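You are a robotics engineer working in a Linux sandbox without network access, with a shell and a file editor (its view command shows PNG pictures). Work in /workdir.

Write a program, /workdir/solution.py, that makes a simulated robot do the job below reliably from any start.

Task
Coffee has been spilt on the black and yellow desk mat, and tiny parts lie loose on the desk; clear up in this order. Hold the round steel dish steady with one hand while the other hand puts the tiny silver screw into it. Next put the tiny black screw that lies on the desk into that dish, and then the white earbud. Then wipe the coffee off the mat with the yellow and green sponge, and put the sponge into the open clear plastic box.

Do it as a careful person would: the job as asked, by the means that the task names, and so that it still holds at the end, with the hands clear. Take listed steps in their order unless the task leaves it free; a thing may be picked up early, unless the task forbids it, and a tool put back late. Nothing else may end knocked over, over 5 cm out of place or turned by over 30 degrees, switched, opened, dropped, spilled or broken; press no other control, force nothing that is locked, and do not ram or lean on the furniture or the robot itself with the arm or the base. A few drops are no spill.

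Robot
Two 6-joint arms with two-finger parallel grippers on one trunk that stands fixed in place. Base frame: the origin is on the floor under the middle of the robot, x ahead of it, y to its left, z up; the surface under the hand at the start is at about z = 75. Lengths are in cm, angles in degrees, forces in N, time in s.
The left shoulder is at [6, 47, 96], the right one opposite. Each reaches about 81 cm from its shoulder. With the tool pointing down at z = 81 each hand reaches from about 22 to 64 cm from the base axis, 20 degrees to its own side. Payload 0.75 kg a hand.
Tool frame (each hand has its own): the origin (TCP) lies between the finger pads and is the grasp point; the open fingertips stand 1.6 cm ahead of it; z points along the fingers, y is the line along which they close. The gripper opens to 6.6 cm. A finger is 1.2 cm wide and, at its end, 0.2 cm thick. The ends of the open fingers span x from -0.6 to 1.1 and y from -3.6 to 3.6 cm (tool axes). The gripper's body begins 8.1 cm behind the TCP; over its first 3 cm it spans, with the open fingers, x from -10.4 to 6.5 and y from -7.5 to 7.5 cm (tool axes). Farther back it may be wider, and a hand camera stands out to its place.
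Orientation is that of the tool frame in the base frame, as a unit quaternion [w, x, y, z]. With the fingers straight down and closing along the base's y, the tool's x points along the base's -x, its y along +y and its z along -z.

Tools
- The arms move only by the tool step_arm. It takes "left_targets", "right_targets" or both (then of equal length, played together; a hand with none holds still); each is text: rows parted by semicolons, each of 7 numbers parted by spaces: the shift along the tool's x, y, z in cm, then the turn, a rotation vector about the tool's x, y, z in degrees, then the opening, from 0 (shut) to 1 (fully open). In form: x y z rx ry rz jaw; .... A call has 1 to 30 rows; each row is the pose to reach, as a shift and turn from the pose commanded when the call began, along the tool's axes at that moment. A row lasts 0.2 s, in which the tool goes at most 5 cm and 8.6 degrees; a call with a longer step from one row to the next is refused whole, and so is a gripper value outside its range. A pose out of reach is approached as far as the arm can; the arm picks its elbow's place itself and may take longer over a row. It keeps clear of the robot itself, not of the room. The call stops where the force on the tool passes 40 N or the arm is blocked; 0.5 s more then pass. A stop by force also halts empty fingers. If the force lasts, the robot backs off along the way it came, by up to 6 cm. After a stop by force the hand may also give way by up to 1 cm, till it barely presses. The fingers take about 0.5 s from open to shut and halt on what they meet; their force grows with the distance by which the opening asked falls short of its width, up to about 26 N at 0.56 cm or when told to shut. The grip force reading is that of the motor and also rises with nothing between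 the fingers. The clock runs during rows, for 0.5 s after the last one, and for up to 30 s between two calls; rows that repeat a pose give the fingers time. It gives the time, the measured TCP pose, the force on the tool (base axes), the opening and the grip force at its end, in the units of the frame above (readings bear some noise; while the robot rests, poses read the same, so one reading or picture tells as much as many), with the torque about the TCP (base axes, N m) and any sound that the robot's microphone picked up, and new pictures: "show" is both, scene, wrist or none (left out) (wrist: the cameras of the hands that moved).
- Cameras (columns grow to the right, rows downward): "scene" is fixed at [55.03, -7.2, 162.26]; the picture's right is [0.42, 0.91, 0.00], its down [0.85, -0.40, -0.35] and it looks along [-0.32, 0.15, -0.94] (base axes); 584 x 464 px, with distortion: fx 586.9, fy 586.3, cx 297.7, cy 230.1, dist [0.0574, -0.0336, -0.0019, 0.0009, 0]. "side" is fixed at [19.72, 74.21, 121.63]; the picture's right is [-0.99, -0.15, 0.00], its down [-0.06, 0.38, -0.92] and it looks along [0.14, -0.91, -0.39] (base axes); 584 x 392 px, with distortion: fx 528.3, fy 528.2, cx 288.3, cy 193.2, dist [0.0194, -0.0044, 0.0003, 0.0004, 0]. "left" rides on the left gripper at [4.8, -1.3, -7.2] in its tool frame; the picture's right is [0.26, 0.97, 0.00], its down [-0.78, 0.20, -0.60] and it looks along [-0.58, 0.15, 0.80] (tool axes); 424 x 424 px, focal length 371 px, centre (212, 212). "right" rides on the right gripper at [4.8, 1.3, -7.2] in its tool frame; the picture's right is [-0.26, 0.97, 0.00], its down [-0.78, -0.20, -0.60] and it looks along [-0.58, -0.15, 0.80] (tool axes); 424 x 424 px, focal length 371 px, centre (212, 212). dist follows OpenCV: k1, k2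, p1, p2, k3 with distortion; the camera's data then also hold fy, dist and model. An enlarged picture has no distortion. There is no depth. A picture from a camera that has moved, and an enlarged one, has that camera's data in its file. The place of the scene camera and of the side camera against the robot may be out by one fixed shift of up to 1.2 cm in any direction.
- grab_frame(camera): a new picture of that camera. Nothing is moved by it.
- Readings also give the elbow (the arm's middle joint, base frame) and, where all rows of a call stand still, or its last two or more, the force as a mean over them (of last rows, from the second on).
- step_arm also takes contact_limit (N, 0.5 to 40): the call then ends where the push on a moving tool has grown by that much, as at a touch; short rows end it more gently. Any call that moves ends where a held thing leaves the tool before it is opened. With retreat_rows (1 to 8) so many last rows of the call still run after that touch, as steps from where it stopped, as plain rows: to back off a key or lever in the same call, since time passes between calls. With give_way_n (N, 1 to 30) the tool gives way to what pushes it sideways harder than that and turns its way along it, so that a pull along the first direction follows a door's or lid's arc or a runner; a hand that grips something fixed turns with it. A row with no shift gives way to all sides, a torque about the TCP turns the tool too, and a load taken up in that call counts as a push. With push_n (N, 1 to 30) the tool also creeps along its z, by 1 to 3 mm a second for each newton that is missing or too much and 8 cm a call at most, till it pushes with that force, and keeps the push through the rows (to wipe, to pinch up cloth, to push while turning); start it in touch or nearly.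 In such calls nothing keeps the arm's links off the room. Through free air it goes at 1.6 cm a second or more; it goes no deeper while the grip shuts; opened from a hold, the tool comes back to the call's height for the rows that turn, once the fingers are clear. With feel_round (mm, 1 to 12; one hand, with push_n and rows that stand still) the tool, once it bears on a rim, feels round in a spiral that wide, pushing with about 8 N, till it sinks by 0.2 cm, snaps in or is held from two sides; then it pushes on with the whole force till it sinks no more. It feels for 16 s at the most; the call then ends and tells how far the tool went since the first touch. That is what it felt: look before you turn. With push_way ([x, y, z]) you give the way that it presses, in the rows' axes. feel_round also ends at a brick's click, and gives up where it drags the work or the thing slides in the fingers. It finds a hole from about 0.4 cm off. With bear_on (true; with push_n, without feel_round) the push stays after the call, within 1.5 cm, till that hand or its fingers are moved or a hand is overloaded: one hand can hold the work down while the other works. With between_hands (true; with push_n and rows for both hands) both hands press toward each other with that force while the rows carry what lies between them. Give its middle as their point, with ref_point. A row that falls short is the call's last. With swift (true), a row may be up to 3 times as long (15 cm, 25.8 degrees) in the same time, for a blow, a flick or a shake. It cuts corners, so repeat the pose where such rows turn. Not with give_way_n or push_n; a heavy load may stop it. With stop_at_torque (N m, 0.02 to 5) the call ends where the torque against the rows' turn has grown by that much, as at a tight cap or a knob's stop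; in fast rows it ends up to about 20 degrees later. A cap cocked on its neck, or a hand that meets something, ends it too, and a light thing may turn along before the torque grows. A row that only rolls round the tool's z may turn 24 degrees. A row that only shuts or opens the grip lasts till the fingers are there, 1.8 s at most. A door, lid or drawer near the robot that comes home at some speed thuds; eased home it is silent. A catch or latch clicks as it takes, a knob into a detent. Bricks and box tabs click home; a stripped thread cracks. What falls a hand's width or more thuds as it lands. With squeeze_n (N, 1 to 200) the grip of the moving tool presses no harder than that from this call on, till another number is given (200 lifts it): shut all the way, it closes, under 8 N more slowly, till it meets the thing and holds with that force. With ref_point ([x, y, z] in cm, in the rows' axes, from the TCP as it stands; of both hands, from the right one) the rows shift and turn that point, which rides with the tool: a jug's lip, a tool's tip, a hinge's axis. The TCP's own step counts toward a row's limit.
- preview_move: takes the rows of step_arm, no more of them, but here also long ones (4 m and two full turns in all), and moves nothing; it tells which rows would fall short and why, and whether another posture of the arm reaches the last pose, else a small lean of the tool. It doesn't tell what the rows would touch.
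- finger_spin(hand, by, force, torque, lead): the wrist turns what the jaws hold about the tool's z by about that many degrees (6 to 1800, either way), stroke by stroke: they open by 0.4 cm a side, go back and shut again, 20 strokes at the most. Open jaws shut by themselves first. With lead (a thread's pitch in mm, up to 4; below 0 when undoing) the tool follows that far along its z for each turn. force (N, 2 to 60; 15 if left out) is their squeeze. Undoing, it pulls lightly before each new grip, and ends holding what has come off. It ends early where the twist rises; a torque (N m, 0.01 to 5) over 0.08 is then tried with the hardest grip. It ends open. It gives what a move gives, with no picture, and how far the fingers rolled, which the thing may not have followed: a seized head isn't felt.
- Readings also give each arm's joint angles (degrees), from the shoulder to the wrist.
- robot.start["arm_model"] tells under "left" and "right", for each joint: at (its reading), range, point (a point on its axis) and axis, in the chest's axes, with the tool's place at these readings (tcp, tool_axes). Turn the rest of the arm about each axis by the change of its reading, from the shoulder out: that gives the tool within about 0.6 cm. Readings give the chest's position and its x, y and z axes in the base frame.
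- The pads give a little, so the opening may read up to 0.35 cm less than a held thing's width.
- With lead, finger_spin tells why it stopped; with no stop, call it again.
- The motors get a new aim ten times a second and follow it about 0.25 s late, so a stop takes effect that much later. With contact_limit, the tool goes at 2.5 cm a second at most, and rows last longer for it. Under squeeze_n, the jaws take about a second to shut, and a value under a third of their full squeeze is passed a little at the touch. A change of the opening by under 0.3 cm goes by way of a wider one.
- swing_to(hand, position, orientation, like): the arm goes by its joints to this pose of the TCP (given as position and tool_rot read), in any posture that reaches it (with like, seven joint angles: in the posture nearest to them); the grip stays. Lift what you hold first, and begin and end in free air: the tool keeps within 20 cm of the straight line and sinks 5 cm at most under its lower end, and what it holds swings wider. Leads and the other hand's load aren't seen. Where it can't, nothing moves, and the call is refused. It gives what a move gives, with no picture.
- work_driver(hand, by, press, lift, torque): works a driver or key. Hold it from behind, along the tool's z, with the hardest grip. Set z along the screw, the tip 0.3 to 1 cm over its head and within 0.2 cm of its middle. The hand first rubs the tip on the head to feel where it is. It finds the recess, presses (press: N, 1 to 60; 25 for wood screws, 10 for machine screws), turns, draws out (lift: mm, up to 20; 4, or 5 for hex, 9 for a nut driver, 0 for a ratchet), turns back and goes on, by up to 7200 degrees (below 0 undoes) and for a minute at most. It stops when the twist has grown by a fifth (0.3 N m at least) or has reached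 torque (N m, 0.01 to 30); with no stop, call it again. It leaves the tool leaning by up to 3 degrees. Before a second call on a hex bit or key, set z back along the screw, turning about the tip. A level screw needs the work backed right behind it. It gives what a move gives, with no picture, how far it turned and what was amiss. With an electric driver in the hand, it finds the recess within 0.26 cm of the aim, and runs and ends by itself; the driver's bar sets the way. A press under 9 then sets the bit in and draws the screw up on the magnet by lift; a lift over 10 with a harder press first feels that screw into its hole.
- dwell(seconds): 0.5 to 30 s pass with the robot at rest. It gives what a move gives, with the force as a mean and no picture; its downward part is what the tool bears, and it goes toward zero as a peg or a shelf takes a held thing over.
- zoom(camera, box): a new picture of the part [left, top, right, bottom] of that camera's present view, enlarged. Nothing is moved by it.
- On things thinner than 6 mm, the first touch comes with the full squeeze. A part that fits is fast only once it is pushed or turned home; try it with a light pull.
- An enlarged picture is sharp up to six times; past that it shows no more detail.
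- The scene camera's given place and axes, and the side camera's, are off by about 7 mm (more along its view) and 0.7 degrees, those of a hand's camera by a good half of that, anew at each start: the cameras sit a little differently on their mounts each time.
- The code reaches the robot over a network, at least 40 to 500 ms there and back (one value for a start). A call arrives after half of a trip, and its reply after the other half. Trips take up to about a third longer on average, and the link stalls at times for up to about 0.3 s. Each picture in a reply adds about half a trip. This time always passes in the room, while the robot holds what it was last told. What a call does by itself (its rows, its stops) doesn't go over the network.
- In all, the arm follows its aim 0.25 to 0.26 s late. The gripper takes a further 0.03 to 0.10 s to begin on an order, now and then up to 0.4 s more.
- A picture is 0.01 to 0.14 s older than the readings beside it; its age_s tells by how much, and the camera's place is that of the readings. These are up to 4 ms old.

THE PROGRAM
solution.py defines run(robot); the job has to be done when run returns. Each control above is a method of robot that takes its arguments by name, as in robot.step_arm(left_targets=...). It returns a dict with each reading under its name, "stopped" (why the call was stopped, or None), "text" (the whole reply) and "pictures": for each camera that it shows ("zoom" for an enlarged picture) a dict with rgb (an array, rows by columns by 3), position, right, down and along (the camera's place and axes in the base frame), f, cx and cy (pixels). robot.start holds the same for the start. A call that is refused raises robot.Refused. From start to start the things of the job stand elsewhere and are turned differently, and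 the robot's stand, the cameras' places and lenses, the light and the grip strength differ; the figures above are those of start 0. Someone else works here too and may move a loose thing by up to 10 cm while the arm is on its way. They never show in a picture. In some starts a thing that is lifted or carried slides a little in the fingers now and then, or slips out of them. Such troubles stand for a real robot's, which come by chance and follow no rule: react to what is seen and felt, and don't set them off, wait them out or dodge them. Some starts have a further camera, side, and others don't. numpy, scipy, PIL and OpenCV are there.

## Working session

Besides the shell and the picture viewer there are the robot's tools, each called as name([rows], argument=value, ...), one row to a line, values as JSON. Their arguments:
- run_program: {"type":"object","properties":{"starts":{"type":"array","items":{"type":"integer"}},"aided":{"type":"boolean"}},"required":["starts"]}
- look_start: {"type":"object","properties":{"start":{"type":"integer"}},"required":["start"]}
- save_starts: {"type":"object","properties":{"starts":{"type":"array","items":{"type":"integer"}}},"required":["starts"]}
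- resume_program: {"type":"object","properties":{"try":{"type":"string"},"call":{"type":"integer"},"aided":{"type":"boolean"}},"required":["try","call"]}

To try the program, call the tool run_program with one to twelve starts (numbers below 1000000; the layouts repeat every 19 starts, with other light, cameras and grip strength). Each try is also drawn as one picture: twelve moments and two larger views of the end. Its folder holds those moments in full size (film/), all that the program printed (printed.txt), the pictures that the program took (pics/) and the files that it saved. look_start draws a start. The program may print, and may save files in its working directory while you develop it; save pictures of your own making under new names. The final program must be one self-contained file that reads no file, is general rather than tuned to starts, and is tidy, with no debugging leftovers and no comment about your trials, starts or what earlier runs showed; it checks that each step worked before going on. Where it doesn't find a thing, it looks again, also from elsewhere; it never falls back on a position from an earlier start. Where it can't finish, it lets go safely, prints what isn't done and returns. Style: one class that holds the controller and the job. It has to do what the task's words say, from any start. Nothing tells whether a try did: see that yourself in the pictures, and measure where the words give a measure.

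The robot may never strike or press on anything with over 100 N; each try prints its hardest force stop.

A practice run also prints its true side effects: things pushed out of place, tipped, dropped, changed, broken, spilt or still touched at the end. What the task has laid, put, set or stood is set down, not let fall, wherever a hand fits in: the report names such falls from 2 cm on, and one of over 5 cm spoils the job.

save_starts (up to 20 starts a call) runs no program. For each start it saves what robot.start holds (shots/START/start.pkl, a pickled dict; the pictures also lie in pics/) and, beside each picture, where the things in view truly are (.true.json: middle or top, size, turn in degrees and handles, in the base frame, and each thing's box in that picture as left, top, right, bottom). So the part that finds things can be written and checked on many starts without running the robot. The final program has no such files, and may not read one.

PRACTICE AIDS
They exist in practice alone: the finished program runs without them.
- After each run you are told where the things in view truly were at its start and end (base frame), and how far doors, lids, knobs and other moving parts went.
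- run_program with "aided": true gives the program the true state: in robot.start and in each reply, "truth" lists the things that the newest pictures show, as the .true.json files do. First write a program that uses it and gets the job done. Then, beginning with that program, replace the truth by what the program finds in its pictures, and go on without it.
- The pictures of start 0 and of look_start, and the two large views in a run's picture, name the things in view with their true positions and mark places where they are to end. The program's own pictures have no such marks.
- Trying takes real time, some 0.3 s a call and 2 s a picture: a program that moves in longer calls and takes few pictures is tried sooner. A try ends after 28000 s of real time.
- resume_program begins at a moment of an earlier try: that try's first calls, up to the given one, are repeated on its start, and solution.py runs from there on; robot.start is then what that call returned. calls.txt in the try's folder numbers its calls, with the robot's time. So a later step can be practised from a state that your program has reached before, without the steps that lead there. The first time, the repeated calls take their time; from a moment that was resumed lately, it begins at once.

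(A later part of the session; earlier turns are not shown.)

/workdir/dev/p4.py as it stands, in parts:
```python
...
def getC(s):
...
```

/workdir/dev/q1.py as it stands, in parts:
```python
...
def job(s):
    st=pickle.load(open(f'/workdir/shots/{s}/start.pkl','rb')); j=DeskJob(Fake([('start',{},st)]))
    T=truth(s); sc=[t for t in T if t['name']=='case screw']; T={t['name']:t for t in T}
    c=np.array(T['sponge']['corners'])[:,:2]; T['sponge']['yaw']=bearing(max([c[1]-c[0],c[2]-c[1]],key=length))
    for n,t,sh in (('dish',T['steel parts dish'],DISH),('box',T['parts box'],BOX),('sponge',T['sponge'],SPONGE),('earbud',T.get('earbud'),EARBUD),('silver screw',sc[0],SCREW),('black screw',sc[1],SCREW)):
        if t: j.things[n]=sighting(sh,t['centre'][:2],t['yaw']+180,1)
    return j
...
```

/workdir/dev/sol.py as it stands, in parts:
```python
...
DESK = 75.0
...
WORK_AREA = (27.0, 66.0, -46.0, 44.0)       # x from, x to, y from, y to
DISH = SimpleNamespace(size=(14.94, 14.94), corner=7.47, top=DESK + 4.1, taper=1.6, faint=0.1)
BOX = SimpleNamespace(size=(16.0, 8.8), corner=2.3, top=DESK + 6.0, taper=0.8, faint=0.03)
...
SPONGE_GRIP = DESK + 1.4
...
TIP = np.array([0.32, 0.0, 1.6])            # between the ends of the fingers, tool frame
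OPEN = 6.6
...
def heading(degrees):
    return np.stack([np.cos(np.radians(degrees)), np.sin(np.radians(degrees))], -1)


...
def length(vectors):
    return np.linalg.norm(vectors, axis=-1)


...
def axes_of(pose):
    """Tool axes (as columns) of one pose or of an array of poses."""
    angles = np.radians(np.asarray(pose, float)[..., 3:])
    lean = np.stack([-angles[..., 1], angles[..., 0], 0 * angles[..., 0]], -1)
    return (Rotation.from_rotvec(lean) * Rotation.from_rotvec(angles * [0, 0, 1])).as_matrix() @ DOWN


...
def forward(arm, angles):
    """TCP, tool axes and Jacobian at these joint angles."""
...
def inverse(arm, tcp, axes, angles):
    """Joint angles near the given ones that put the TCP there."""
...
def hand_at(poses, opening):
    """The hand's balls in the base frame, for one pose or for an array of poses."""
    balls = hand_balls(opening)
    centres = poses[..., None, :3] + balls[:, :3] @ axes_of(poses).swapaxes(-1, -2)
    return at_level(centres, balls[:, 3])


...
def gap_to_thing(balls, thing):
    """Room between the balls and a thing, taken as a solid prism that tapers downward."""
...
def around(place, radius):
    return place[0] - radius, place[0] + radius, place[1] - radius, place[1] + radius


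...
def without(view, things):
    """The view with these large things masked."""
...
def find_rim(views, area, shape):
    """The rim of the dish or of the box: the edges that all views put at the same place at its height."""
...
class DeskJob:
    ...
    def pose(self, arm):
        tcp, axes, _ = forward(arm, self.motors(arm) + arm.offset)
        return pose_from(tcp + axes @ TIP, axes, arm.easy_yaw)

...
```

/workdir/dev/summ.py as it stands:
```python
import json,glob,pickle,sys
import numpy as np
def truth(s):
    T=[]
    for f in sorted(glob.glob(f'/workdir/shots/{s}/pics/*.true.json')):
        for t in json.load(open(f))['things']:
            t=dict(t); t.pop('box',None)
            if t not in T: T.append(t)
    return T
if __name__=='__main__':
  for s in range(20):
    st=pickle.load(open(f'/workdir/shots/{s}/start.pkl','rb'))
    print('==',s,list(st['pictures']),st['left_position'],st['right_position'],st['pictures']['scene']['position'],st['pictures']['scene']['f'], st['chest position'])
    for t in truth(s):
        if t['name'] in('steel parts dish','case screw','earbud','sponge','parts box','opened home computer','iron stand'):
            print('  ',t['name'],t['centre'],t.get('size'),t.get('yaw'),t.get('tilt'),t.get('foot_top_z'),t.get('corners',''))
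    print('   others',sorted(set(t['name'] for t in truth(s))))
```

```bash
cd /workdir/dev; python3 - <<'E'
from q1 import *
j=job(0); print(j.reading['arm_model']['left']['range'],j.reading['arm_model']['right']['range'])
for a,p in ((j.left,[33,12,75,0,0,-45]),(j.left,[33,12,75,20,-25,-45]),(j.left,[33,12,75,25,20,-180]),(j.left,[45,-10,77,-20,35,90]),(j.left,[45,-10,77,10,40,90]),(j.right,[29,1,98,-10,-17,60])):
    p=np.array(p,float); q=a.at
    for k in np.linspace(j.pose(a),p,20):
        ax=axes_of(k); q=inverse(a,k[:3]-ax@TIP,ax,q)
    print(p,np.degrees(q))
for s in range(19):
    j=job(s); arm=j.left; sp=j.things['sponge']; o=[]
    for yaw in ((sp.yaw+135)%180-135,):
        def tilted(side, angle, out, z):
            across = side * heading(yaw + 90)
            reach, rise = OPEN / 2 * heading(angle)
            return np.r_[sp.place -1.8*heading(yaw)+ across * (OPEN / 2 + out - reach), z + rise, across * angle, yaw]
        for side in(-1,1):
            P=np.array([tilted(side, 16, 0.6, DESK + 2.1), tilted(side, 0, -0.4, SPONGE_GRIP)])
            o.append(min(gap_to_thing(hand_at(P,OPEN),j.things[n]).min() for n in('box','dish')))
    print(s,round(yaw),np.array(o),end='; ')
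E
```

```text
[[-175.0, 175.0], [-104.0, 70.0], [0.0, 0.0], [2.0, 178.0], [-175.0, 175.0], [-105.0, 126.0], [-175.0, 175.0]] [[-175.0, 175.0], [-104.0, 70.0], [0.0, 0.0], [2.0, 178.0], [-175.0, 175.0], [-105.0, 126.0], [-175.0, 175.0]]
[ 33.  12.  75.   0.   0. -45.] [52.3  35.83 96.61  0.   47.61  7.25]
[ 33.  12.  75.  20. -25. -45.] [52.1  59.48 56.13  0.41 96.45  6.99]
[  33.   12.   75.   25.   20. -180.] [  37.99   40.85   94.51   37.05   58.8  -165.69]
[ 45. -10.  77. -20.  35.  90.] [ 54.25  57.11  60.71  10.33  22.31 136.05]
[ 45. -10.  77.  10.  40.  90.] [ 45.34  77.75  18.98  38.59  64.62 124.09]
[ 29.   1.  98. -10. -17.  60.] [65.15 21.34 75.06 -2.1  64.01  5.69]
0 8 [4.11 5.3 ]; 1 8 [4.78 5.13]; 2 -73 [ 0.42 -0.34]; 3 -73 [2.73 1.28]; 4 -74 [1.25 0.16]; 5 4 [5.26 5.3 ]; 6 -18 [5.33 5.36]; 7 -29 [6.01 6.17]; 8 -29 [6.05 6.22]; 9 -4 [5.3 5.3]; 10 -79 [3.03 1.54]; 11 2 [3.2  4.51]; 12 -91 [ 0.87 -0.27]; 13 -1 [4.44 5.3 ]; 14 -124 [2.51 1.24]; 15 -102 [1.8  0.33]; 16 0 [5.49 5.49]; 17 -2 [2.9  4.17]; 18 -119 [3.65 2.27]; 
```

```bash
cd /workdir/dev; python3 - <<'E'
from q1 import *
j=job(0); a=j.left
for q4 in (20,25,30,35,40,45,50,55,60):
    q=np.radians([0,68,q4,0,60,0]); t,ax,_=forward(a,q); w=t+ax@TIP-21.6*ax[:,2]; print(q4,w-a.shoulder,length(w-a.shoulder).round(2))
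E
```

```text
20 [59.74  0.    6.6 ] 60.1
25 [59.7   0.    4.01] 59.84
30 [59.44  0.    1.43] 59.46
35 [58.95  0.   -1.12] 58.97
40 [58.25  0.   -3.61] 58.36
45 [57.33  0.   -6.03] 57.65
50 [56.2   0.   -8.36] 56.82
55 [ 54.88   0.   -10.59] 55.89
60 [ 53.36   0.   -12.69] 54.85
```

```bash
cd /workdir/dev; cat > p7.py <<'E'
from p4 import *
import sol
sc=[]; fo=sol.fit_outline
def f(*a):
    r=fo(*a); sc.append(r); return r
sol.fit_outline=f
for s in (19,22,24,26,28):
    S,H,V,T,W=getC(s)
    for nm,fn in (('dish',lambda v,a:find_rim(v,a,DISH)),('box',lambda v,a:find_rim(v,a,BOX)),('sponge',find_sponge)):
        t=fn(S+H,WORK_AREA); o=[]
        for vs,ar in [(S,WORK_AREA),(S+H,WORK_AREA)]+[([v],around(t.place,19)) for v in H[:6]+H[11:14]]:
            fn([without(v,[t]) for v in vs],ar); o.append(sc[-1].score)
        print(s,nm,round(t.score,2),np.array(o))
E
python3 p7.py
```

```text
19 dish 0.75 [0.37 0.21 0.11 0.16 0.22 0.17 0.08 0.15 0.11 0.12 0.15]
19 box 0.76 [0.54 0.28 0.43 0.48 0.57 0.4  0.25 0.61 0.27 0.38 0.32]
19 sponge 0.77 [0.3  0.21 0.   0.01 0.   0.   0.   0.   0.   0.   0.  ]
22 dish 0.73 [0.3  0.21 0.1  0.17 0.17 0.15 0.11 0.18 0.11 0.18 0.2 ]
22 box 0.73 [0.55 0.38 0.43 0.39 0.35 0.37 0.24 0.46 0.24 0.42 0.4 ]
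22 sponge 0.78 [0.35 0.25 0.   0.   0.   0.   0.   0.   0.   0.   0.  ]
24 dish 0.74 [0.32 0.23 0.07 0.13 0.11 0.15 0.18 0.23 0.22 0.17 0.25]
24 box 0.76 [0.54 0.36 0.43 0.39 0.28 0.46 0.21 0.38 0.23 0.44 0.34]
24 sponge 0.64 [0.36 0.24 0.   0.   0.   0.   0.   0.   0.   0.   0.  ]
26 dish 0.74 [0.29 0.2  0.   0.11 0.14 0.17 0.13 0.2  0.17 0.14 0.18]
26 box 0.68 [0.54 0.23 0.42 0.3  0.3  0.29 0.27 0.6  0.24 0.4  0.36]
26 sponge 0.69 [0.12 0.2  0.   0.   0.   0.   0.   0.   0.   0.   0.  ]
28 dish 0.77 [0.33 0.23 0.09 0.12 0.14 0.14 0.12 0.15 0.13 0.17 0.11]
28 box 0.74 [0.54 0.3  0.43 0.38 0.44 0.31 0.24 0.32 0.24 0.47 0.26]
28 sponge 0.77 [0.32 0.24 0.   0.   0.   0.   0.   0.   0.   0.07 0.  ]
```

```bash
cd /workdir; ls; ls src dev runs; wc -l src/*.py; cat src/a_head.py src/b_geometry.py
```

```text
cache
dev
pics
runs
shots
solution.py
src
start0
view
dev:
base.py
build.py
cache.py
e1.py
geo.py
kin.py
mont.py
mv.py
o.sh
p1.py
p2.py
p3.py
p4.py
p5.py
p6.py
p7.py
pics.py
q1.py
q2.py
reg.py
reg0.pkl
reg12.pkl
reg5.pkl
reg7.pkl
replay.py
sol.py
summ.py
t1.py
t2.py
t3.py
t4.py
t5.py
t6.py
t7.py
t8.py
t9.py
tail_desc.py
tail_job.py
tail_log.py
tail_survey.py
tail_x1.py
tail_x2.py

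runs:
002_start0
003_start0
003_start12
003_start5
003_start7
004_start3
005_start3
006_start1
007_start19
007_start20
007_start21
007_start22
007_start23
007_start24
007_start25
007_start26
007_start27
007_start28
008_start0
008_start1
008_start3
009_start0
010_start0
011_start0

src:
a_head.py
b_geometry.py
c_views.py
d_find.py
m_job.py
n_steps.py
   48 src/a_head.py
  182 src/b_geometry.py
  172 src/c_views.py
  252 src/d_find.py
  236 src/m_job.py
  369 src/n_steps.py
 1259 total
"""Clear the desk: two screws and an earbud into the dish, wipe up the coffee, box the sponge.

The motor readings are off by several degrees, so the program first calibrates both arms and
the cameras against each other on the grain of the desk. All later poses are true ones.

A pose is [x, y, z, lean x, lean y, yaw]: the point between the ends of the fingers (cm), how
far the wrist leans toward the base's x and y, and the turn from the start's heading (degrees).
"""
from functools import lru_cache
from itertools import product
from types import SimpleNamespace

import cv2
import numpy as np
from scipy import ndimage
from scipy.optimize import least_squares, minimize
from scipy.spatial import cKDTree
from scipy.spatial.transform import Rotation

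DESK = 75.0
MAT = DESK + 0.3
WORK_AREA = (27.0, 66.0, -46.0, 44.0)       # x from, x to, y from, y to
DISH = SimpleNamespace(size=(14.94, 14.94), corner=7.47, top=DESK + 4.1, taper=1.6, faint=0.1)
BOX = SimpleNamespace(size=(16.0, 8.8), corner=2.3, top=DESK + 6.0, taper=0.8, faint=0.03)
SPONGE = SimpleNamespace(size=(9.5, 6.5), corner=0.8, top=DESK + 3.1, taper=0.0)
EARBUD = SimpleNamespace(size=(2.5, 2.5), corner=1.25, top=DESK + 2.1, taper=0.0)
SCREW = SimpleNamespace(size=(1.6, 0.6), corner=0.3, top=DESK + 0.6, taper=0.0)
DISH_FLOOR = DESK + 1.3
EARBUD_RADIUS = 1.1
HOVER = DESK + 7.0                          # fingertips clear of every loose thing
CRUISE = DESK + 12.0
PRELOAD = 0.4                               # how far below the desk the fingers aim, to be sure to touch it
RIM_LEAN = 20.0                             # the wall of the dish slopes outward
RIM_OPENING = 2.6
SPONGE_GRIP = DESK + 1.4
STROKE = 3.0

DOWN = np.diag([-1.0, 1.0, -1.0])
TIP = np.array([0.32, 0.0, 1.6])            # between the ends of the fingers, tool frame
OPEN = 6.6
WRIST_BEHIND_TIP = 21.6
REACH = 58.3                                # shoulder to wrist, with the elbow still bent
LINK = 30.3                                 # upper arm and forearm
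JOINTS = [0, 1, 3, 4, 5, 6]
JOINT_LAG = np.radians([0.13, 1.2, 0.4, 0.1, 0.25, 0.1])
JOINT_SAG = np.radians([0.0, -0.6, -0.3, 0.0, -0.2, 0.0])
GRAIN_STEP = 0.1
NO_BALLS = np.empty((0, 4))


# ---------------------------------------------------------------- geometry and kinematics

def turn(vector):
    return cv2.Rodrigues(np.asarray(vector, float))[0]


def turn_vector(matrix):
    return Rotation.from_matrix(matrix).as_rotvec()


def squared_up(matrix):
    u, _, v = np.linalg.svd(np.asarray(matrix, float))
    return u @ v


def heading(degrees):
    return np.stack([np.cos(np.radians(degrees)), np.sin(np.radians(degrees))], -1)


def bearing(vector):
    return np.degrees(np.arctan2(vector[1], vector[0]))


def length(vectors):
    return np.linalg.norm(vectors, axis=-1)


def at_level(xy, z):
    xy = np.asarray(xy, float)
    return np.concatenate([xy, np.broadcast_to(z, xy.shape[:-1])[..., None]], -1)


def axes_of(pose):
    """Tool axes (as columns) of one pose or of an array of poses."""
    angles = np.radians(np.asarray(pose, float)[..., 3:])
    lean = np.stack([-angles[..., 1], angles[..., 0], 0 * angles[..., 0]], -1)
    return (Rotation.from_rotvec(lean) * Rotation.from_rotvec(angles * [0, 0, 1])).as_matrix() @ DOWN


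def pose_from(tip, axes, yaw_near):
    up = -axes[:, 2]
    lean = up[:2] / np.sinc(np.arccos(np.clip(up[2], -1, 1)) / np.pi)
    yaw = bearing((turn([lean[1], -lean[0], 0]) @ axes @ DOWN)[:, 0])
    return np.r_[tip, np.degrees(lean), (yaw - yaw_near + 180) % 360 - 180 + yaw_near]


def shifted(pose, x=0.0, y=0.0, z=0.0):
    return pose + np.array([x, y, z, 0, 0, 0])


def at_height(pose, z):
    return shifted(pose, z=z - pose[2])


def backed_to(pose, z):
    """The pose moved along its fingers till the tip is at height z."""
    along = axes_of(pose)[:, 2]
    return shifted(pose, *(along * (z - pose[2]) / along[2]))


def forward(arm, angles):
    """TCP, tool axes and Jacobian at these joint angles."""
    rotation, shift = np.eye(3), np.zeros(3)
    axes, points = [], []
    for axis, point, change in zip(arm.axis, arm.point, angles - arm.at):
        axes.append(rotation @ axis)
        points.append(rotation @ point + shift)
        rotation = rotation @ turn(axis * change)
        shift = points[-1] - rotation @ point
    tcp = rotation @ arm.tcp + shift
    return tcp, rotation @ arm.tool_axes, np.hstack([np.cross(axes, tcp - points), axes]).T


def inverse(arm, tcp, axes, angles):
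    """Joint angles near the given ones that put the TCP there."""
    weight = np.array([1, 1, 1, 20, 20, 20])
    for _ in range(20):
        place, rotation, jacobian = forward(arm, angles)
        error = np.r_[tcp - place, turn_vector(axes @ rotation.T)] * weight
        if length(error) < 1e-3:
            break
        jacobian = jacobian * weight[:, None]
        step = np.linalg.solve(jacobian.T @ jacobian + 0.3 * np.eye(6), jacobian.T @ error)
        angles = angles + step * min(1.0, 0.3 / np.abs(step).max())
    return angles


def stretch(arm, pose):
    """Distance from the shoulder to the wrist."""
    return length(pose[..., :3] - WRIST_BEHIND_TIP * axes_of(pose)[..., 2] - arm.shoulder)


def within_reach(arm, pose):
    """The pose, leaning toward the shoulder as far as the reach calls for."""
    pose = np.array(pose, float)
    home = arm.shoulder[:2] - pose[:2]
    while stretch(arm, pose) > REACH and length(pose[3:5]) < 60:
        pose[3:5] += 0.25 * home / length(home)
    return pose


def finger_section(side, opening, back):
    """Corners (tool frame) of a finger's cross-section at this distance from its end."""
    outer = min(0.28 + 0.477 * back, 2.7)
    rear = 0.8 + 0.19 * back + 0.6 * (back > 6)
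    front = -0.16 - 0.373 * min(back, 7.5)
    return np.array([[x, side * (opening / 2 + y), TIP[2] - back]
                     for x in (rear, front) for y in (0.108 * back, outer)])


@lru_cache
def hand_balls(opening):
    """Balls (x, y, z from the tip in tool axes, and radius) that outline the fingers and the hand."""
    balls = []
    for side, back in product((-1, 1), (0, 0.6, 1.3, 2, 2.7, 3.3, 3.9, 4.5, 5.1, 6, 7.5, 9)):
        corners = finger_section(side, opening, back)
        balls += [[*point, 0] for point in (corners[1], corners[3], corners[[1, 3]].mean(0), corners[2])]
    balls += [[x, y, -8.9, 1.6] for x, y in product((-1.5, 1.5), np.linspace(-6.2, 6.2, 6))]
    balls += [[5.2, y, -8.6, 1.5] for y in (-1.3, 1.3)]
    balls += [[x, 0, -11.3, 2.9] for x in (-9.3, -5.5, 3)]
    balls += [[0, 0, z, 4.0] for z in (-13, -16.5, -20, -23)]
    return np.array(balls) - [*TIP, 0]


def hand_at(poses, opening):
    """The hand's balls in the base frame, for one pose or for an array of poses."""
    balls = hand_balls(opening)
    centres = poses[..., None, :3] + balls[:, :3] @ axes_of(poses).swapaxes(-1, -2)
    return at_level(centres, balls[:, 3])


def arm_at(arm, poses, opening):
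    """The balls of the hand together with those of the forearm and the upper arm."""
    wrist = poses[..., :3] - WRIST_BEHIND_TIP * axes_of(poses)[..., 2]
    rise = np.sqrt(np.maximum(LINK ** 2 - (stretch(arm, poses) / 2) ** 2, 0))
    links = [wrist + share * (arm.shoulder - wrist) + np.multiply.outer(rise, [0, 0, 1 - abs(2 * share - 1)])
             for share in np.arange(0.08, 0.8, 0.08)]
    return np.concatenate([hand_at(poses, opening), at_level(np.stack(links, -2), 4.0)], -2)


def swept_by(arm, path, opening):
    poses = np.vstack([np.linspace(start, stop, int(length((stop - start) / [1, 1, 1, 4, 4, 4]) / 4) + 2)
                       for start, stop in zip(path, path[1:])])
    return arm_at(arm, poses, opening).reshape(-1, 4)


def resting_on(poses, opening, z):
    """The poses, raised or lowered till the lowest corner of a finger is at height z."""
    balls = hand_at(poses, opening)
    return poses + np.multiply.outer(z - balls[..., 2].min(-1), [0, 0, 1, 0, 0, 0])


def gap_to_thing(balls, thing):
    """Room between the balls and a thing, taken as a solid prism that tapers downward."""
    shape = thing.shape
    flat = (balls[..., :2] - thing.place) @ np.transpose([heading(thing.yaw), heading(thing.yaw + 90)])
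    flat = abs(flat) - np.array(shape.size) / 2 + shape.corner
    above = balls[..., 2] - shape.top - 0.1
    beside = length(np.maximum(flat, 0)) + np.minimum(flat.max(-1), 0) - shape.corner
    beside = beside + 0.7 * shape.taper * np.maximum(-above, 0) / (shape.top - DESK)
    gap = np.hypot(np.maximum(beside, 0), np.maximum(above, 0)) + np.minimum(np.maximum(beside, above), 0)
    return (gap - balls[..., 3]).min(-1)


def gap_to_balls(balls, others):
    gaps = [cKDTree(others[others[:, 3] == radius, :3]).query(balls[..., :3])[0] - radius
            for radius in np.unique(others[:, 3])]
    return (np.min(gaps, 0, initial=np.inf) - balls[..., 3]).min(-1)


def leans(most, step):
    grid = grid_over((-most, most + 1, -most, most + 1), step).reshape(-1, 2)
    return grid[length(grid) <= most]


def poses_from(*choices):
    """One row for every way to pick from each list of choices."""
    choices = [np.reshape(choice, (len(choice), -1)) for choice in choices]
    picks = np.indices([len(choice) for choice in choices]).reshape(len(choices), -1)
    return np.hstack([choice[pick] for choice, pick in zip(choices, picks)]).astype(float)
```

```bash
cd /workdir; cat src/c_views.py src/d_find.py
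```

```text
# ---------------------------------------------------------------- pictures

def make_view(picture):
    return SimpleNamespace(
        rgb=np.asarray(picture["rgb"]), place=np.array(picture["position"], float),
        axes=squared_up(np.transpose([picture["right"], picture["down"], picture["along"]])),
        focal=np.array([picture["f"], picture.get("fy") or picture["f"]], float),
        centre=np.array([picture["cx"], picture["cy"]]) - 0.5, dist=picture.get("dist"),
        clear=np.ones(np.shape(picture["rgb"])[:2], np.uint8))


def changed(record, **fields):
    return SimpleNamespace(**{**vars(record), **fields})


def mounted(view, arm):
    tcp, axes, _ = forward(arm, view.motors + arm.offset)
    return changed(view, place=tcp + axes @ arm.camera_place, axes=axes @ arm.camera_axes)


def project(view, points):
    local = (np.asarray(points, float) - view.place) @ view.axes
    flat = local[..., :2] / np.maximum(local[..., 2:], 0.05)
    if view.dist is not None:
        k1, k2, p1, p2, k3 = view.dist
        x, y = np.moveaxis(np.clip(flat, -0.9, 0.9), -1, 0)
        r = x * x + y * y
        gain = 1 + k1 * r + k2 * r ** 2 + k3 * r ** 3
        flat = np.stack([x * gain + 2 * p1 * x * y + p2 * (r + 2 * x * x),
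                         y * gain + p1 * (r + 2 * y * y) + 2 * p2 * x * y], -1)
    return flat * view.focal + view.centre


def sample(image, pixels):
    return ndimage.map_coordinates(image, [pixels[..., 1], pixels[..., 0]], order=1, mode="nearest")


def in_sight(view, points):
    pixels = project(view, points)
    return ndimage.map_coordinates(view.clear, [pixels[..., 1], pixels[..., 0]], order=0) > 0


def blur(image, sigma):
    return cv2.GaussianBlur(image.astype(np.float32), (0, 0), sigma)


def blur_within(image, mask, sigma):
    mask = mask.astype(np.float32)
    if image.ndim == 3:
        mask = np.dstack([mask] * 3)
    return blur(image * mask, sigma) / (blur(mask, sigma) + 1e-6)


def disc(radius):
    return cv2.getStructuringElement(cv2.MORPH_ELLIPSE, (2 * int(round(radius)) + 1,) * 2)


def grid_over(area, step):
    return np.stack(np.meshgrid(np.arange(area[0], area[1], step), np.arange(area[2], area[3], step),
                                indexing="ij"), -1)


def pixel_size(view, points):
    """Width of the bit of level surface that one pixel covers at these points."""
    depth = np.maximum((points - view.place) @ view.axes[:, 2], 1.0)
    return depth / view.focal[0] * np.sqrt(depth / np.maximum(view.place[2] - points[..., 2], 1.0))


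def plan_view(view, grid, z, coarsest=0.25):
    """The picture as seen from above on the level z, and where it shows that level."""
    points = at_level(grid, z)
    pixels = project(view, points).astype(np.float32)
    size = pixel_size(view, points)
    seen = (cv2.remap(view.clear, pixels, None, cv2.INTER_NEAREST) > 0) & (size < coarsest)
    image = view.rgb.astype(np.float32)
    if seen.any():
        sigma = 0.45 * (grid[1, 0, 0] - grid[0, 0, 0]) / np.median(size[seen])
        if sigma > 0.5:
            image = blur(image, sigma)
    return cv2.remap(image, pixels, None, cv2.INTER_LINEAR, borderMode=cv2.BORDER_REPLICATE), seen


# ---------------------------------------------------------------- calibration

def grain(view, grid):
    """Fine texture of the desk top, free of brightness and contrast."""
    image, seen = plan_view(view, grid, DESK, 0.2)
    shade = np.log(image.mean(2) + 15)
    fine = blur_within(shade, seen, 0.8) - blur_within(shade, seen, 2.5)
    return fine / np.sqrt(blur_within(fine * fine, seen, 3) + 2e-5) * seen, seen


def match_grain(view, grid, reference, radius, half=15):
    """Pairs of places: where the view puts a patch of grain, and where the reference has it."""
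    texture, seen = grain(view, grid)
    cover = cv2.blur(seen.astype(np.float32), (2 * half + 1,) * 2)
    span = int(radius / GRAIN_STEP)
    padded = np.pad(reference, span)
    pairs = []
    for i, j in product(*(range(half, n - half, half) for n in texture.shape)):
        if cover[i, j] < 0.85 or reference[i, j] == 0:
            continue
        fit = cv2.matchTemplate(padded[i - half:i + half + 1 + 2 * span, j - half:j + half + 1 + 2 * span],
                                texture[i - half:i + half + 1, j - half:j + half + 1], cv2.TM_CCORR_NORMED)
        _, best, _, (b, a) = cv2.minMaxLoc(fit)
        if best > 0.35 and 0 < a < 2 * span and 0 < b < 2 * span:
            before, after = fit[[a - 1, a], [b, b - 1]], fit[[a + 1, a], [b, b + 1]]
            peak = np.array([a, b]) - span + 0.5 * (before - after) / (before - 2 * best + after - 1e-9)
            pairs.append([grid[i, j], grid[i, j] + peak * GRAIN_STEP])
    return np.reshape(pairs, (-1, 2, 2))


def register(view, grid, reference):
    """Lay a hand view on the reference. Gives its matching rays (camera axes) and their places."""
    spread = np.array([0.7, 0.7, 0.7, 0.05, 0.05, 0.05])
    random = np.random.default_rng(0)
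    for radius, tolerance in ((5.0, 0.4), (2.0, 0.25), (0.8, 0.2)):
        pairs = match_grain(view, grid, reference, radius)
        if len(pairs) < 20:
            return None
        rays = at_level(pairs[:, 0], DESK) - view.place
        motion = np.stack([np.broadcast_to(unit, rays.shape) for unit in np.eye(3)]
                          + [np.cross(unit, rays) for unit in np.eye(3)], -1)
        motion = (motion[:, :2] - (rays[:, :2] / rays[:, 2:])[..., None] * motion[:, 2:]) * spread
        moved = pairs[:, 1] - pairs[:, 0]
        damping = np.eye(6) * (tolerance / 2) ** 2
        draws = random.integers(len(pairs), size=(800, 3))
        system = motion[draws].reshape(-1, 6, 6)
        guesses = np.linalg.solve(system.swapaxes(1, 2) @ system + damping,
                                  system.swapaxes(1, 2) @ moved[draws].reshape(-1, 6, 1))[..., 0]
        misses = length(np.einsum("mij,nj->nmi", motion, guesses) - moved)
        guess = guesses[np.argmax(np.exp(-(misses / tolerance) ** 2).sum(1) - 0.1 * (guesses ** 2).sum(1))]
        for _ in range(6):
            miss = length(motion @ guess - moved)
            weight = np.exp(-0.5 * (miss / tolerance) ** 2)[:, None]
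            system = (motion * weight[..., None]).reshape(-1, 6)
            guess = np.linalg.solve(system.T @ system + damping, system.T @ (moved * weight).ravel())
        good = miss < tolerance
        found = rays[good] @ view.axes, pairs[good, 1]
        guess = guess * spread
        view = changed(view, place=view.place + guess[:3], axes=turn(guess[3:]) @ view.axes)
    return found if good.sum() >= max(30, 0.5 * len(good)) else None


def fingertip_edges():
    """Points along the edges that outline the open fingertips in a hand camera."""
    edges = []
    for side in (-1, 1):
        end, back = finger_section(side, OPEN, 0.0), finger_section(side, OPEN, 2.0)
        for start, stop in ((back[1], end[1]), (end[0], end[2]), (end[2], back[2])):
            edges.append(np.linspace(start, stop, 12)[1:-1][::side])
    return np.array(edges)


def fit_fingertips(views, place, axes):
    """Place of a hand camera in the tool frame, from where the open fingertips show."""
    shade = np.log(np.sort([view.rgb.mean(2) for view in views], 0)[-2:].mean(0) + 10)
    camera = changed(views[0], place=place, axes=axes)
    edges = fingertip_edges()
    pixels = project(camera, edges)
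    along = pixels[:, -1] - pixels[:, 0]
    outward = (along[:, ::-1] * [-1, 1] / length(along)[:, None])[:, None]
    shift = np.zeros(3)
    for span, gap in ((1.5, 6.0), (0.3, 2.5), (0.08, 1.5)):
        shifts = shift + np.array(list(product(np.linspace(-span, span, 21), repeat=3)))
        pixels = project(camera, edges - shifts[:, None, None])
        soft = blur(shade, gap / 1.5)
        contrast = sample(soft, pixels + gap * outward) - sample(soft, pixels - gap * outward)
        shift = shifts[np.argmax(contrast.mean((1, 2)))]
    return place + shift


# ---------------------------------------------------------------- finding things

def tones(image):
    """Logarithms of the brightness, of red over green and of blue over green."""
    red, green, blue = np.moveaxis(np.log(image.astype(np.float32) + 5), -1, 0)
    return np.stack([green, red - green, blue - green], -1)


def wood_hue(views):
    """The commonest warm hue in one camera's pictures: that of the bare desk."""
    grid = grid_over(WORK_AREA, 0.5)
    colours = np.concatenate([image[seen] for image, seen in (plan_view(view, grid, DESK) for view in views)])
    hues = tones(colours[(colours[:, 1] > 90) & (colours.max(1) < 250)])[:, 1:]
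    counts, reds, blues = np.histogram2d(*hues.T, bins=60, range=[(-0.15, 0.45), (-0.7, -0.1)])
    red, blue = np.unravel_index(np.argmax(blur(counts, 2)), counts.shape)
    return np.array([reds[red], blues[blue]]) + 0.005


def plan_tones(view, grid, z, coarsest=0.25):
    """Brightness, redness and blueness of a plan view, each against that of the bare desk."""
    light, red, blue = np.moveaxis(tones(view.rgb[::4, ::4]) - [0, *view.wood], -1, 0)
    bare = is_wood(light - 5, red, blue)
    level = np.median(light[bare]) if bare.sum() > 100 else 5.0
    image, seen = plan_view(view, grid, z, coarsest)
    return *np.moveaxis(tones(image) - np.float32([level, *view.wood]), -1, 0), seen


def is_wood(light, red, blue):
    return (light > -0.9) & (abs(red) < 0.08) & (blue < 0.09) & (blue > -0.2)


def is_green(light, red, blue):
    return (light > -1.9) & (red < -0.4) & (blue < 0.15)


def is_coffee(light, red, blue):
    return red > 0.3


def is_yellow(light, red, blue):
    return (light > -0.8) & (abs(red) < 0.2) & (blue < -0.35)


def is_black(light, red, blue):
    return (light < -0.6) & (abs(red + 0.1) < 0.2) & (blue > 0.03)


def is_white(light, red, blue):
    return (light > -0.6) & (blue - red > 0.18) & (red > -0.3) & (blue < 0.55)


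def share_of(views, grid, z, test):
    """Which share of the views finds each place of the plan to pass the test, and where any view looks."""
    passed, count = np.zeros((2, *grid.shape[:2]), np.float32)
    for view in views:
        *colour, seen = plan_tones(view, grid, z)
        passed += seen & test(*colour)
        count += seen
    return passed / np.maximum(count, 1), count > 0


def around(place, radius):
    return place[0] - radius, place[0] + radius, place[1] - radius, place[1] + radius


def blobs(mask, grid, least, most):
    """The places in each connected part of the mask whose area (square cm) lies in this range."""
    step = grid[1, 0, 0] - grid[0, 0, 0]
    _, labels, stats, _ = cv2.connectedComponentsWithStats(mask.astype(np.uint8))
    return [grid[labels == n] for n, area in enumerate(stats[:, 4] * step ** 2) if n and least < area < most]


def off_background(field, width):
    levels = np.clip(128 + 60 * field, 0, 255).astype(np.uint8)
    return field - blur(cv2.medianBlur(levels, int(width) | 1) - 127.5, 3) / 60


def sighting(shape, place, yaw, score, shade=0.0):
    return SimpleNamespace(shape=shape, place=np.array(place, float), yaw=float(yaw), score=float(score), shade=shade)


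def merged(sightings):
    """One sighting for each place at which there are any, the best supported first."""
    groups = []
    for one in sorted(sightings, key=lambda one: -one.score):
        group = next((group for group in groups if length(group[0].place - one.place) < 0.7), [])
        if not group:
            groups.append(group)
        group.append(one)
    found = []
    for group in groups:
        weights = np.array([one.score for one in group])
        ways = np.exp(1j * np.radians([one.yaw for one in group]))
        axis = np.sqrt(weights @ ways ** 2)
        yaw = np.angle(axis, deg=True) + 180 * ((weights @ ways / axis).real < 0)
        place = np.average([one.place for one in group], 0, weights)
        found.append(sighting(group[0].shape, place, yaw, weights.sum(), np.median([one.shade for one in group])))
    return sorted(found, key=lambda one: -one.score)


@lru_cache
def screw_shape(yaw, step):
    """Plan of a screw whose head lies toward this yaw."""
    grid = grid_over((-1.08, 1.09, -1.08, 1.09), step)
    along, across = grid @ heading(yaw), abs(grid @ heading(yaw + 90))
    return blur((abs(along) < 0.78) & (across < np.where(along > 0.45, 0.3, 0.15)), 0.045 / step)


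def screws_in(view, area, in_dish=False):
    """Screws in a view. On wood they stand out by being grey, on steel by their shading."""
    z = (DISH_FLOOR if in_dish else DESK) + 0.25

    def oddness(grid):
        light, red, blue, seen = plan_tones(view, grid, z, 0.11)
        width = 1.6 / (grid[1, 0, 0] - grid[0, 0, 0])
        shade = off_background(light, width)
        odd = np.minimum(abs(shade), 0.6) * 0.7 if in_dish else off_background(blue - red, width) + 0.1 * abs(shade)
        plain = abs(shade) < 0.25 if in_dish else is_wood(light, red, blue)
        return np.clip(odd, 0, 0.3).astype(np.float32) * seen, shade, plain & seen

    grid, found = grid_over(area, 0.08), []
    for blob in blobs(blur(oddness(grid)[0], 1.2) > 0.08, grid, 0.2, 2.0):
        patch = grid_over(around(blob.mean(0), 1.7), 0.03)
        odd, shade, plain = oddness(patch)
        if plain.mean() < 0.6:
            continue
        fits = [(cv2.minMaxLoc(cv2.matchTemplate(odd, screw_shape(yaw, 0.03), cv2.TM_CCOEFF_NORMED))[1::2], yaw)
                for yaw in range(0, 360, 6)]
        (score, (j, i)), yaw = max(fits)
        shape = screw_shape(yaw, 0.03)
        window = np.s_[i:i + len(shape), j:j + len(shape)]
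        place = patch[window].mean((0, 1))
        ends = ((place + 1.1 * heading([yaw, yaw + 180]) - patch[0, 0]) / 0.03)[:, ::-1]
        if score > 0.66 and sample(blur(plain, 3), ends).max() > 0.85:
            found.append(sighting(SCREW, place, yaw, (score - 0.6) / 0.3, np.median(shade[window][shape > 0.7])))
    return found


def find_screw(views, area, black, in_dish=False):
    screws = merged([screw for view in views for screw in screws_in(view, area, in_dish)])
    return next((screw for screw in screws if (screw.shade < -0.55) == black), None)


def find_earbud(views, area):
    """A white ball, alone on the wood."""
    grid, found = grid_over(area, 0.1), []
    for view in views:
        light, red, blue, seen = plan_tones(view, grid, DESK + EARBUD_RADIUS)
        white = cv2.morphologyEx((seen & is_white(light, red, blue)).astype(np.uint8), cv2.MORPH_OPEN, disc(4))
        for blob in blobs(white, grid, 2.0, 8.0):
            ray = at_level(blob.mean(0), DESK + EARBUD_RADIUS) - view.place
            steepness = -ray[2] / length(ray)
            short, long = 2 * np.sqrt(np.linalg.eigvalsh(np.cov(blob.T)))
            misfit = abs(short - EARBUD_RADIUS) + abs(long * steepness - EARBUD_RADIUS)
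            ring = abs(length(grid - blob.mean(0)) - long - 0.6) < 0.3
            if misfit < 0.45 and seen[ring].mean() > 0.8 and is_wood(light, red, blue)[ring].mean() > 0.5:
                found.append(sighting(EARBUD, blob.mean(0), 0, steepness * (1 - misfit)))
    return next(iter(merged(found)), None)


def outline(size, corner, yaw=0.0, spacing=0.25):
    """Points round a rectangle with round corners, and the outward directions there."""
    points, normals = [], []
    middles = (np.array(size) / 2 - corner) * [(1, 1), (-1, 1), (-1, -1), (1, -1)]
    for quarter, (middle, following) in enumerate(zip(middles, np.roll(middles, -1, 0))):
        arc = heading(90 * (quarter + np.arange(0, 1, spacing / (corner * np.pi / 2))))
        side = np.linspace(middle, following, int(length(following - middle) / spacing), endpoint=False)
        outward = np.tile(heading(90 * (quarter + 1)), (len(side), 1))
        points += [middle + corner * arc, side + corner * outward]
        normals += [arc, outward]
    axes = np.array([heading(yaw), heading(yaw + 90)])
    return np.vstack(points) @ axes, np.vstack(normals) @ axes


def fit_outline(field, grid, shape, order):
    """Best place and yaw of an outline in a field of edges, given as complex directions raised to the order."""
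    step = grid[1, 0, 0] - grid[0, 0, 0]
    half = int(length(shape.size) / 2 / step) + 2

    def misfit(guess):
        points, normals = outline(shape.size, shape.corner, guess[2])
        edges = sample(field, ((points + guess[:2] - grid[0, 0]) / step)[:, ::-1])
        return -np.mean((edges * (normals @ [1, -1j]) ** order).real)

    guesses = []
    for yaw in range(0, 180, 4) if shape.size[0] > shape.size[1] else [0]:
        points, normals = outline(shape.size, shape.corner, yaw)
        kernel = np.zeros((2 * half + 1,) * 2, np.complex64)
        np.add.at(kernel, tuple(np.round(points / step + half).astype(int).T), (normals @ [1, 1j]) ** order)
        fit = sum(cv2.filter2D(part(field).astype(np.float32), -1, part(kernel).copy(), borderType=cv2.BORDER_CONSTANT)
                  for part in (np.real, np.imag))
        _, best, _, (j, i) = cv2.minMaxLoc(fit)
        guesses.append((best, *grid[i, j], yaw))
    guess = np.array(max(guesses)[1:])
    best = minimize(misfit, guess, method="Nelder-Mead",
                    options=dict(initial_simplex=[guess, *(guess + np.diag([0.15, 0.15, 2]))], xatol=0.02, fatol=1))
    return sighting(shape, best.x[:2], best.x[2], -best.fun)


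def without(view, things):
    """The view with these large things masked."""
    clear = view.clear.copy()
    for thing in things:
        points, normals = outline(thing.shape.size, thing.shape.corner, thing.yaw, 0.7)
        points = points + thing.place
        hull = np.vstack([at_level(points + 0.2 * normals, thing.shape.top),
                          at_level(points - thing.shape.taper * normals, DESK)])
        hull = hull[(hull - view.place) @ view.axes[:, 2] > 1]
        if len(hull) > 2:
            cv2.fillConvexPoly(clear, cv2.convexHull(project(view, hull).astype(np.int32)), 0)
    return changed(view, clear=clear)


def slopes(field):
    down, right = np.gradient(blur(field, 0.8))
    return down + 1j * right


def find_rim(views, area, shape):
    """The rim of the dish or of the box: the edges that all views put at the same place at its height."""
    grid = grid_over(area, 0.12)
    total, count = 0, 0
    for view in views:
        light, red, blue, seen = plan_tones(view, grid, shape.top)
        seen = cv2.erode(seen.astype(np.uint8), disc(2))
        edges = slopes(light) ** 2 + (2 * slopes(blue - red)) ** 2
        total = total + seen * edges / (abs(edges) + shape.faint ** 2)
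        count = count + seen
    found = fit_outline(total / np.maximum(count, 1), grid, shape, 2)
    return found if found.score > 0.4 else None


def find_sponge(views, area):
    grid = grid_over(area, 0.12)
    green, seen = share_of(views, grid, SPONGE.top, is_green)
    edges = -slopes(blur_within(green > 0.5, seen, 1.0)) * cv2.erode(seen.astype(np.uint8), disc(2))
    found = fit_outline(edges / 0.3, grid, SPONGE, 1)
    return found if found.score > 0.42 else None


def find_coffee(views, area):
    """Brown patches that have the black and yellow of the mat all round them, the largest first."""
    grid = grid_over(area, 0.12)
    brown, yellow, black = (share_of(views, grid, MAT, test)[0] for test in (is_coffee, is_yellow, is_black))
    patches = []
    for blob in blobs(cv2.morphologyEx((brown > 0.4).astype(np.uint8), cv2.MORPH_OPEN, disc(1)), grid, 0.15, 100):
        distance = cKDTree(blob).query(grid, distance_upper_bound=4.0)[0]
        if (yellow + black)[abs(distance - 0.9) < 0.4].mean() > 0.6 and (yellow[distance < 4.0] > 0.6).mean() > 0.1:
            patches.append(blob)
    return sorted(patches, key=len, reverse=True)
```

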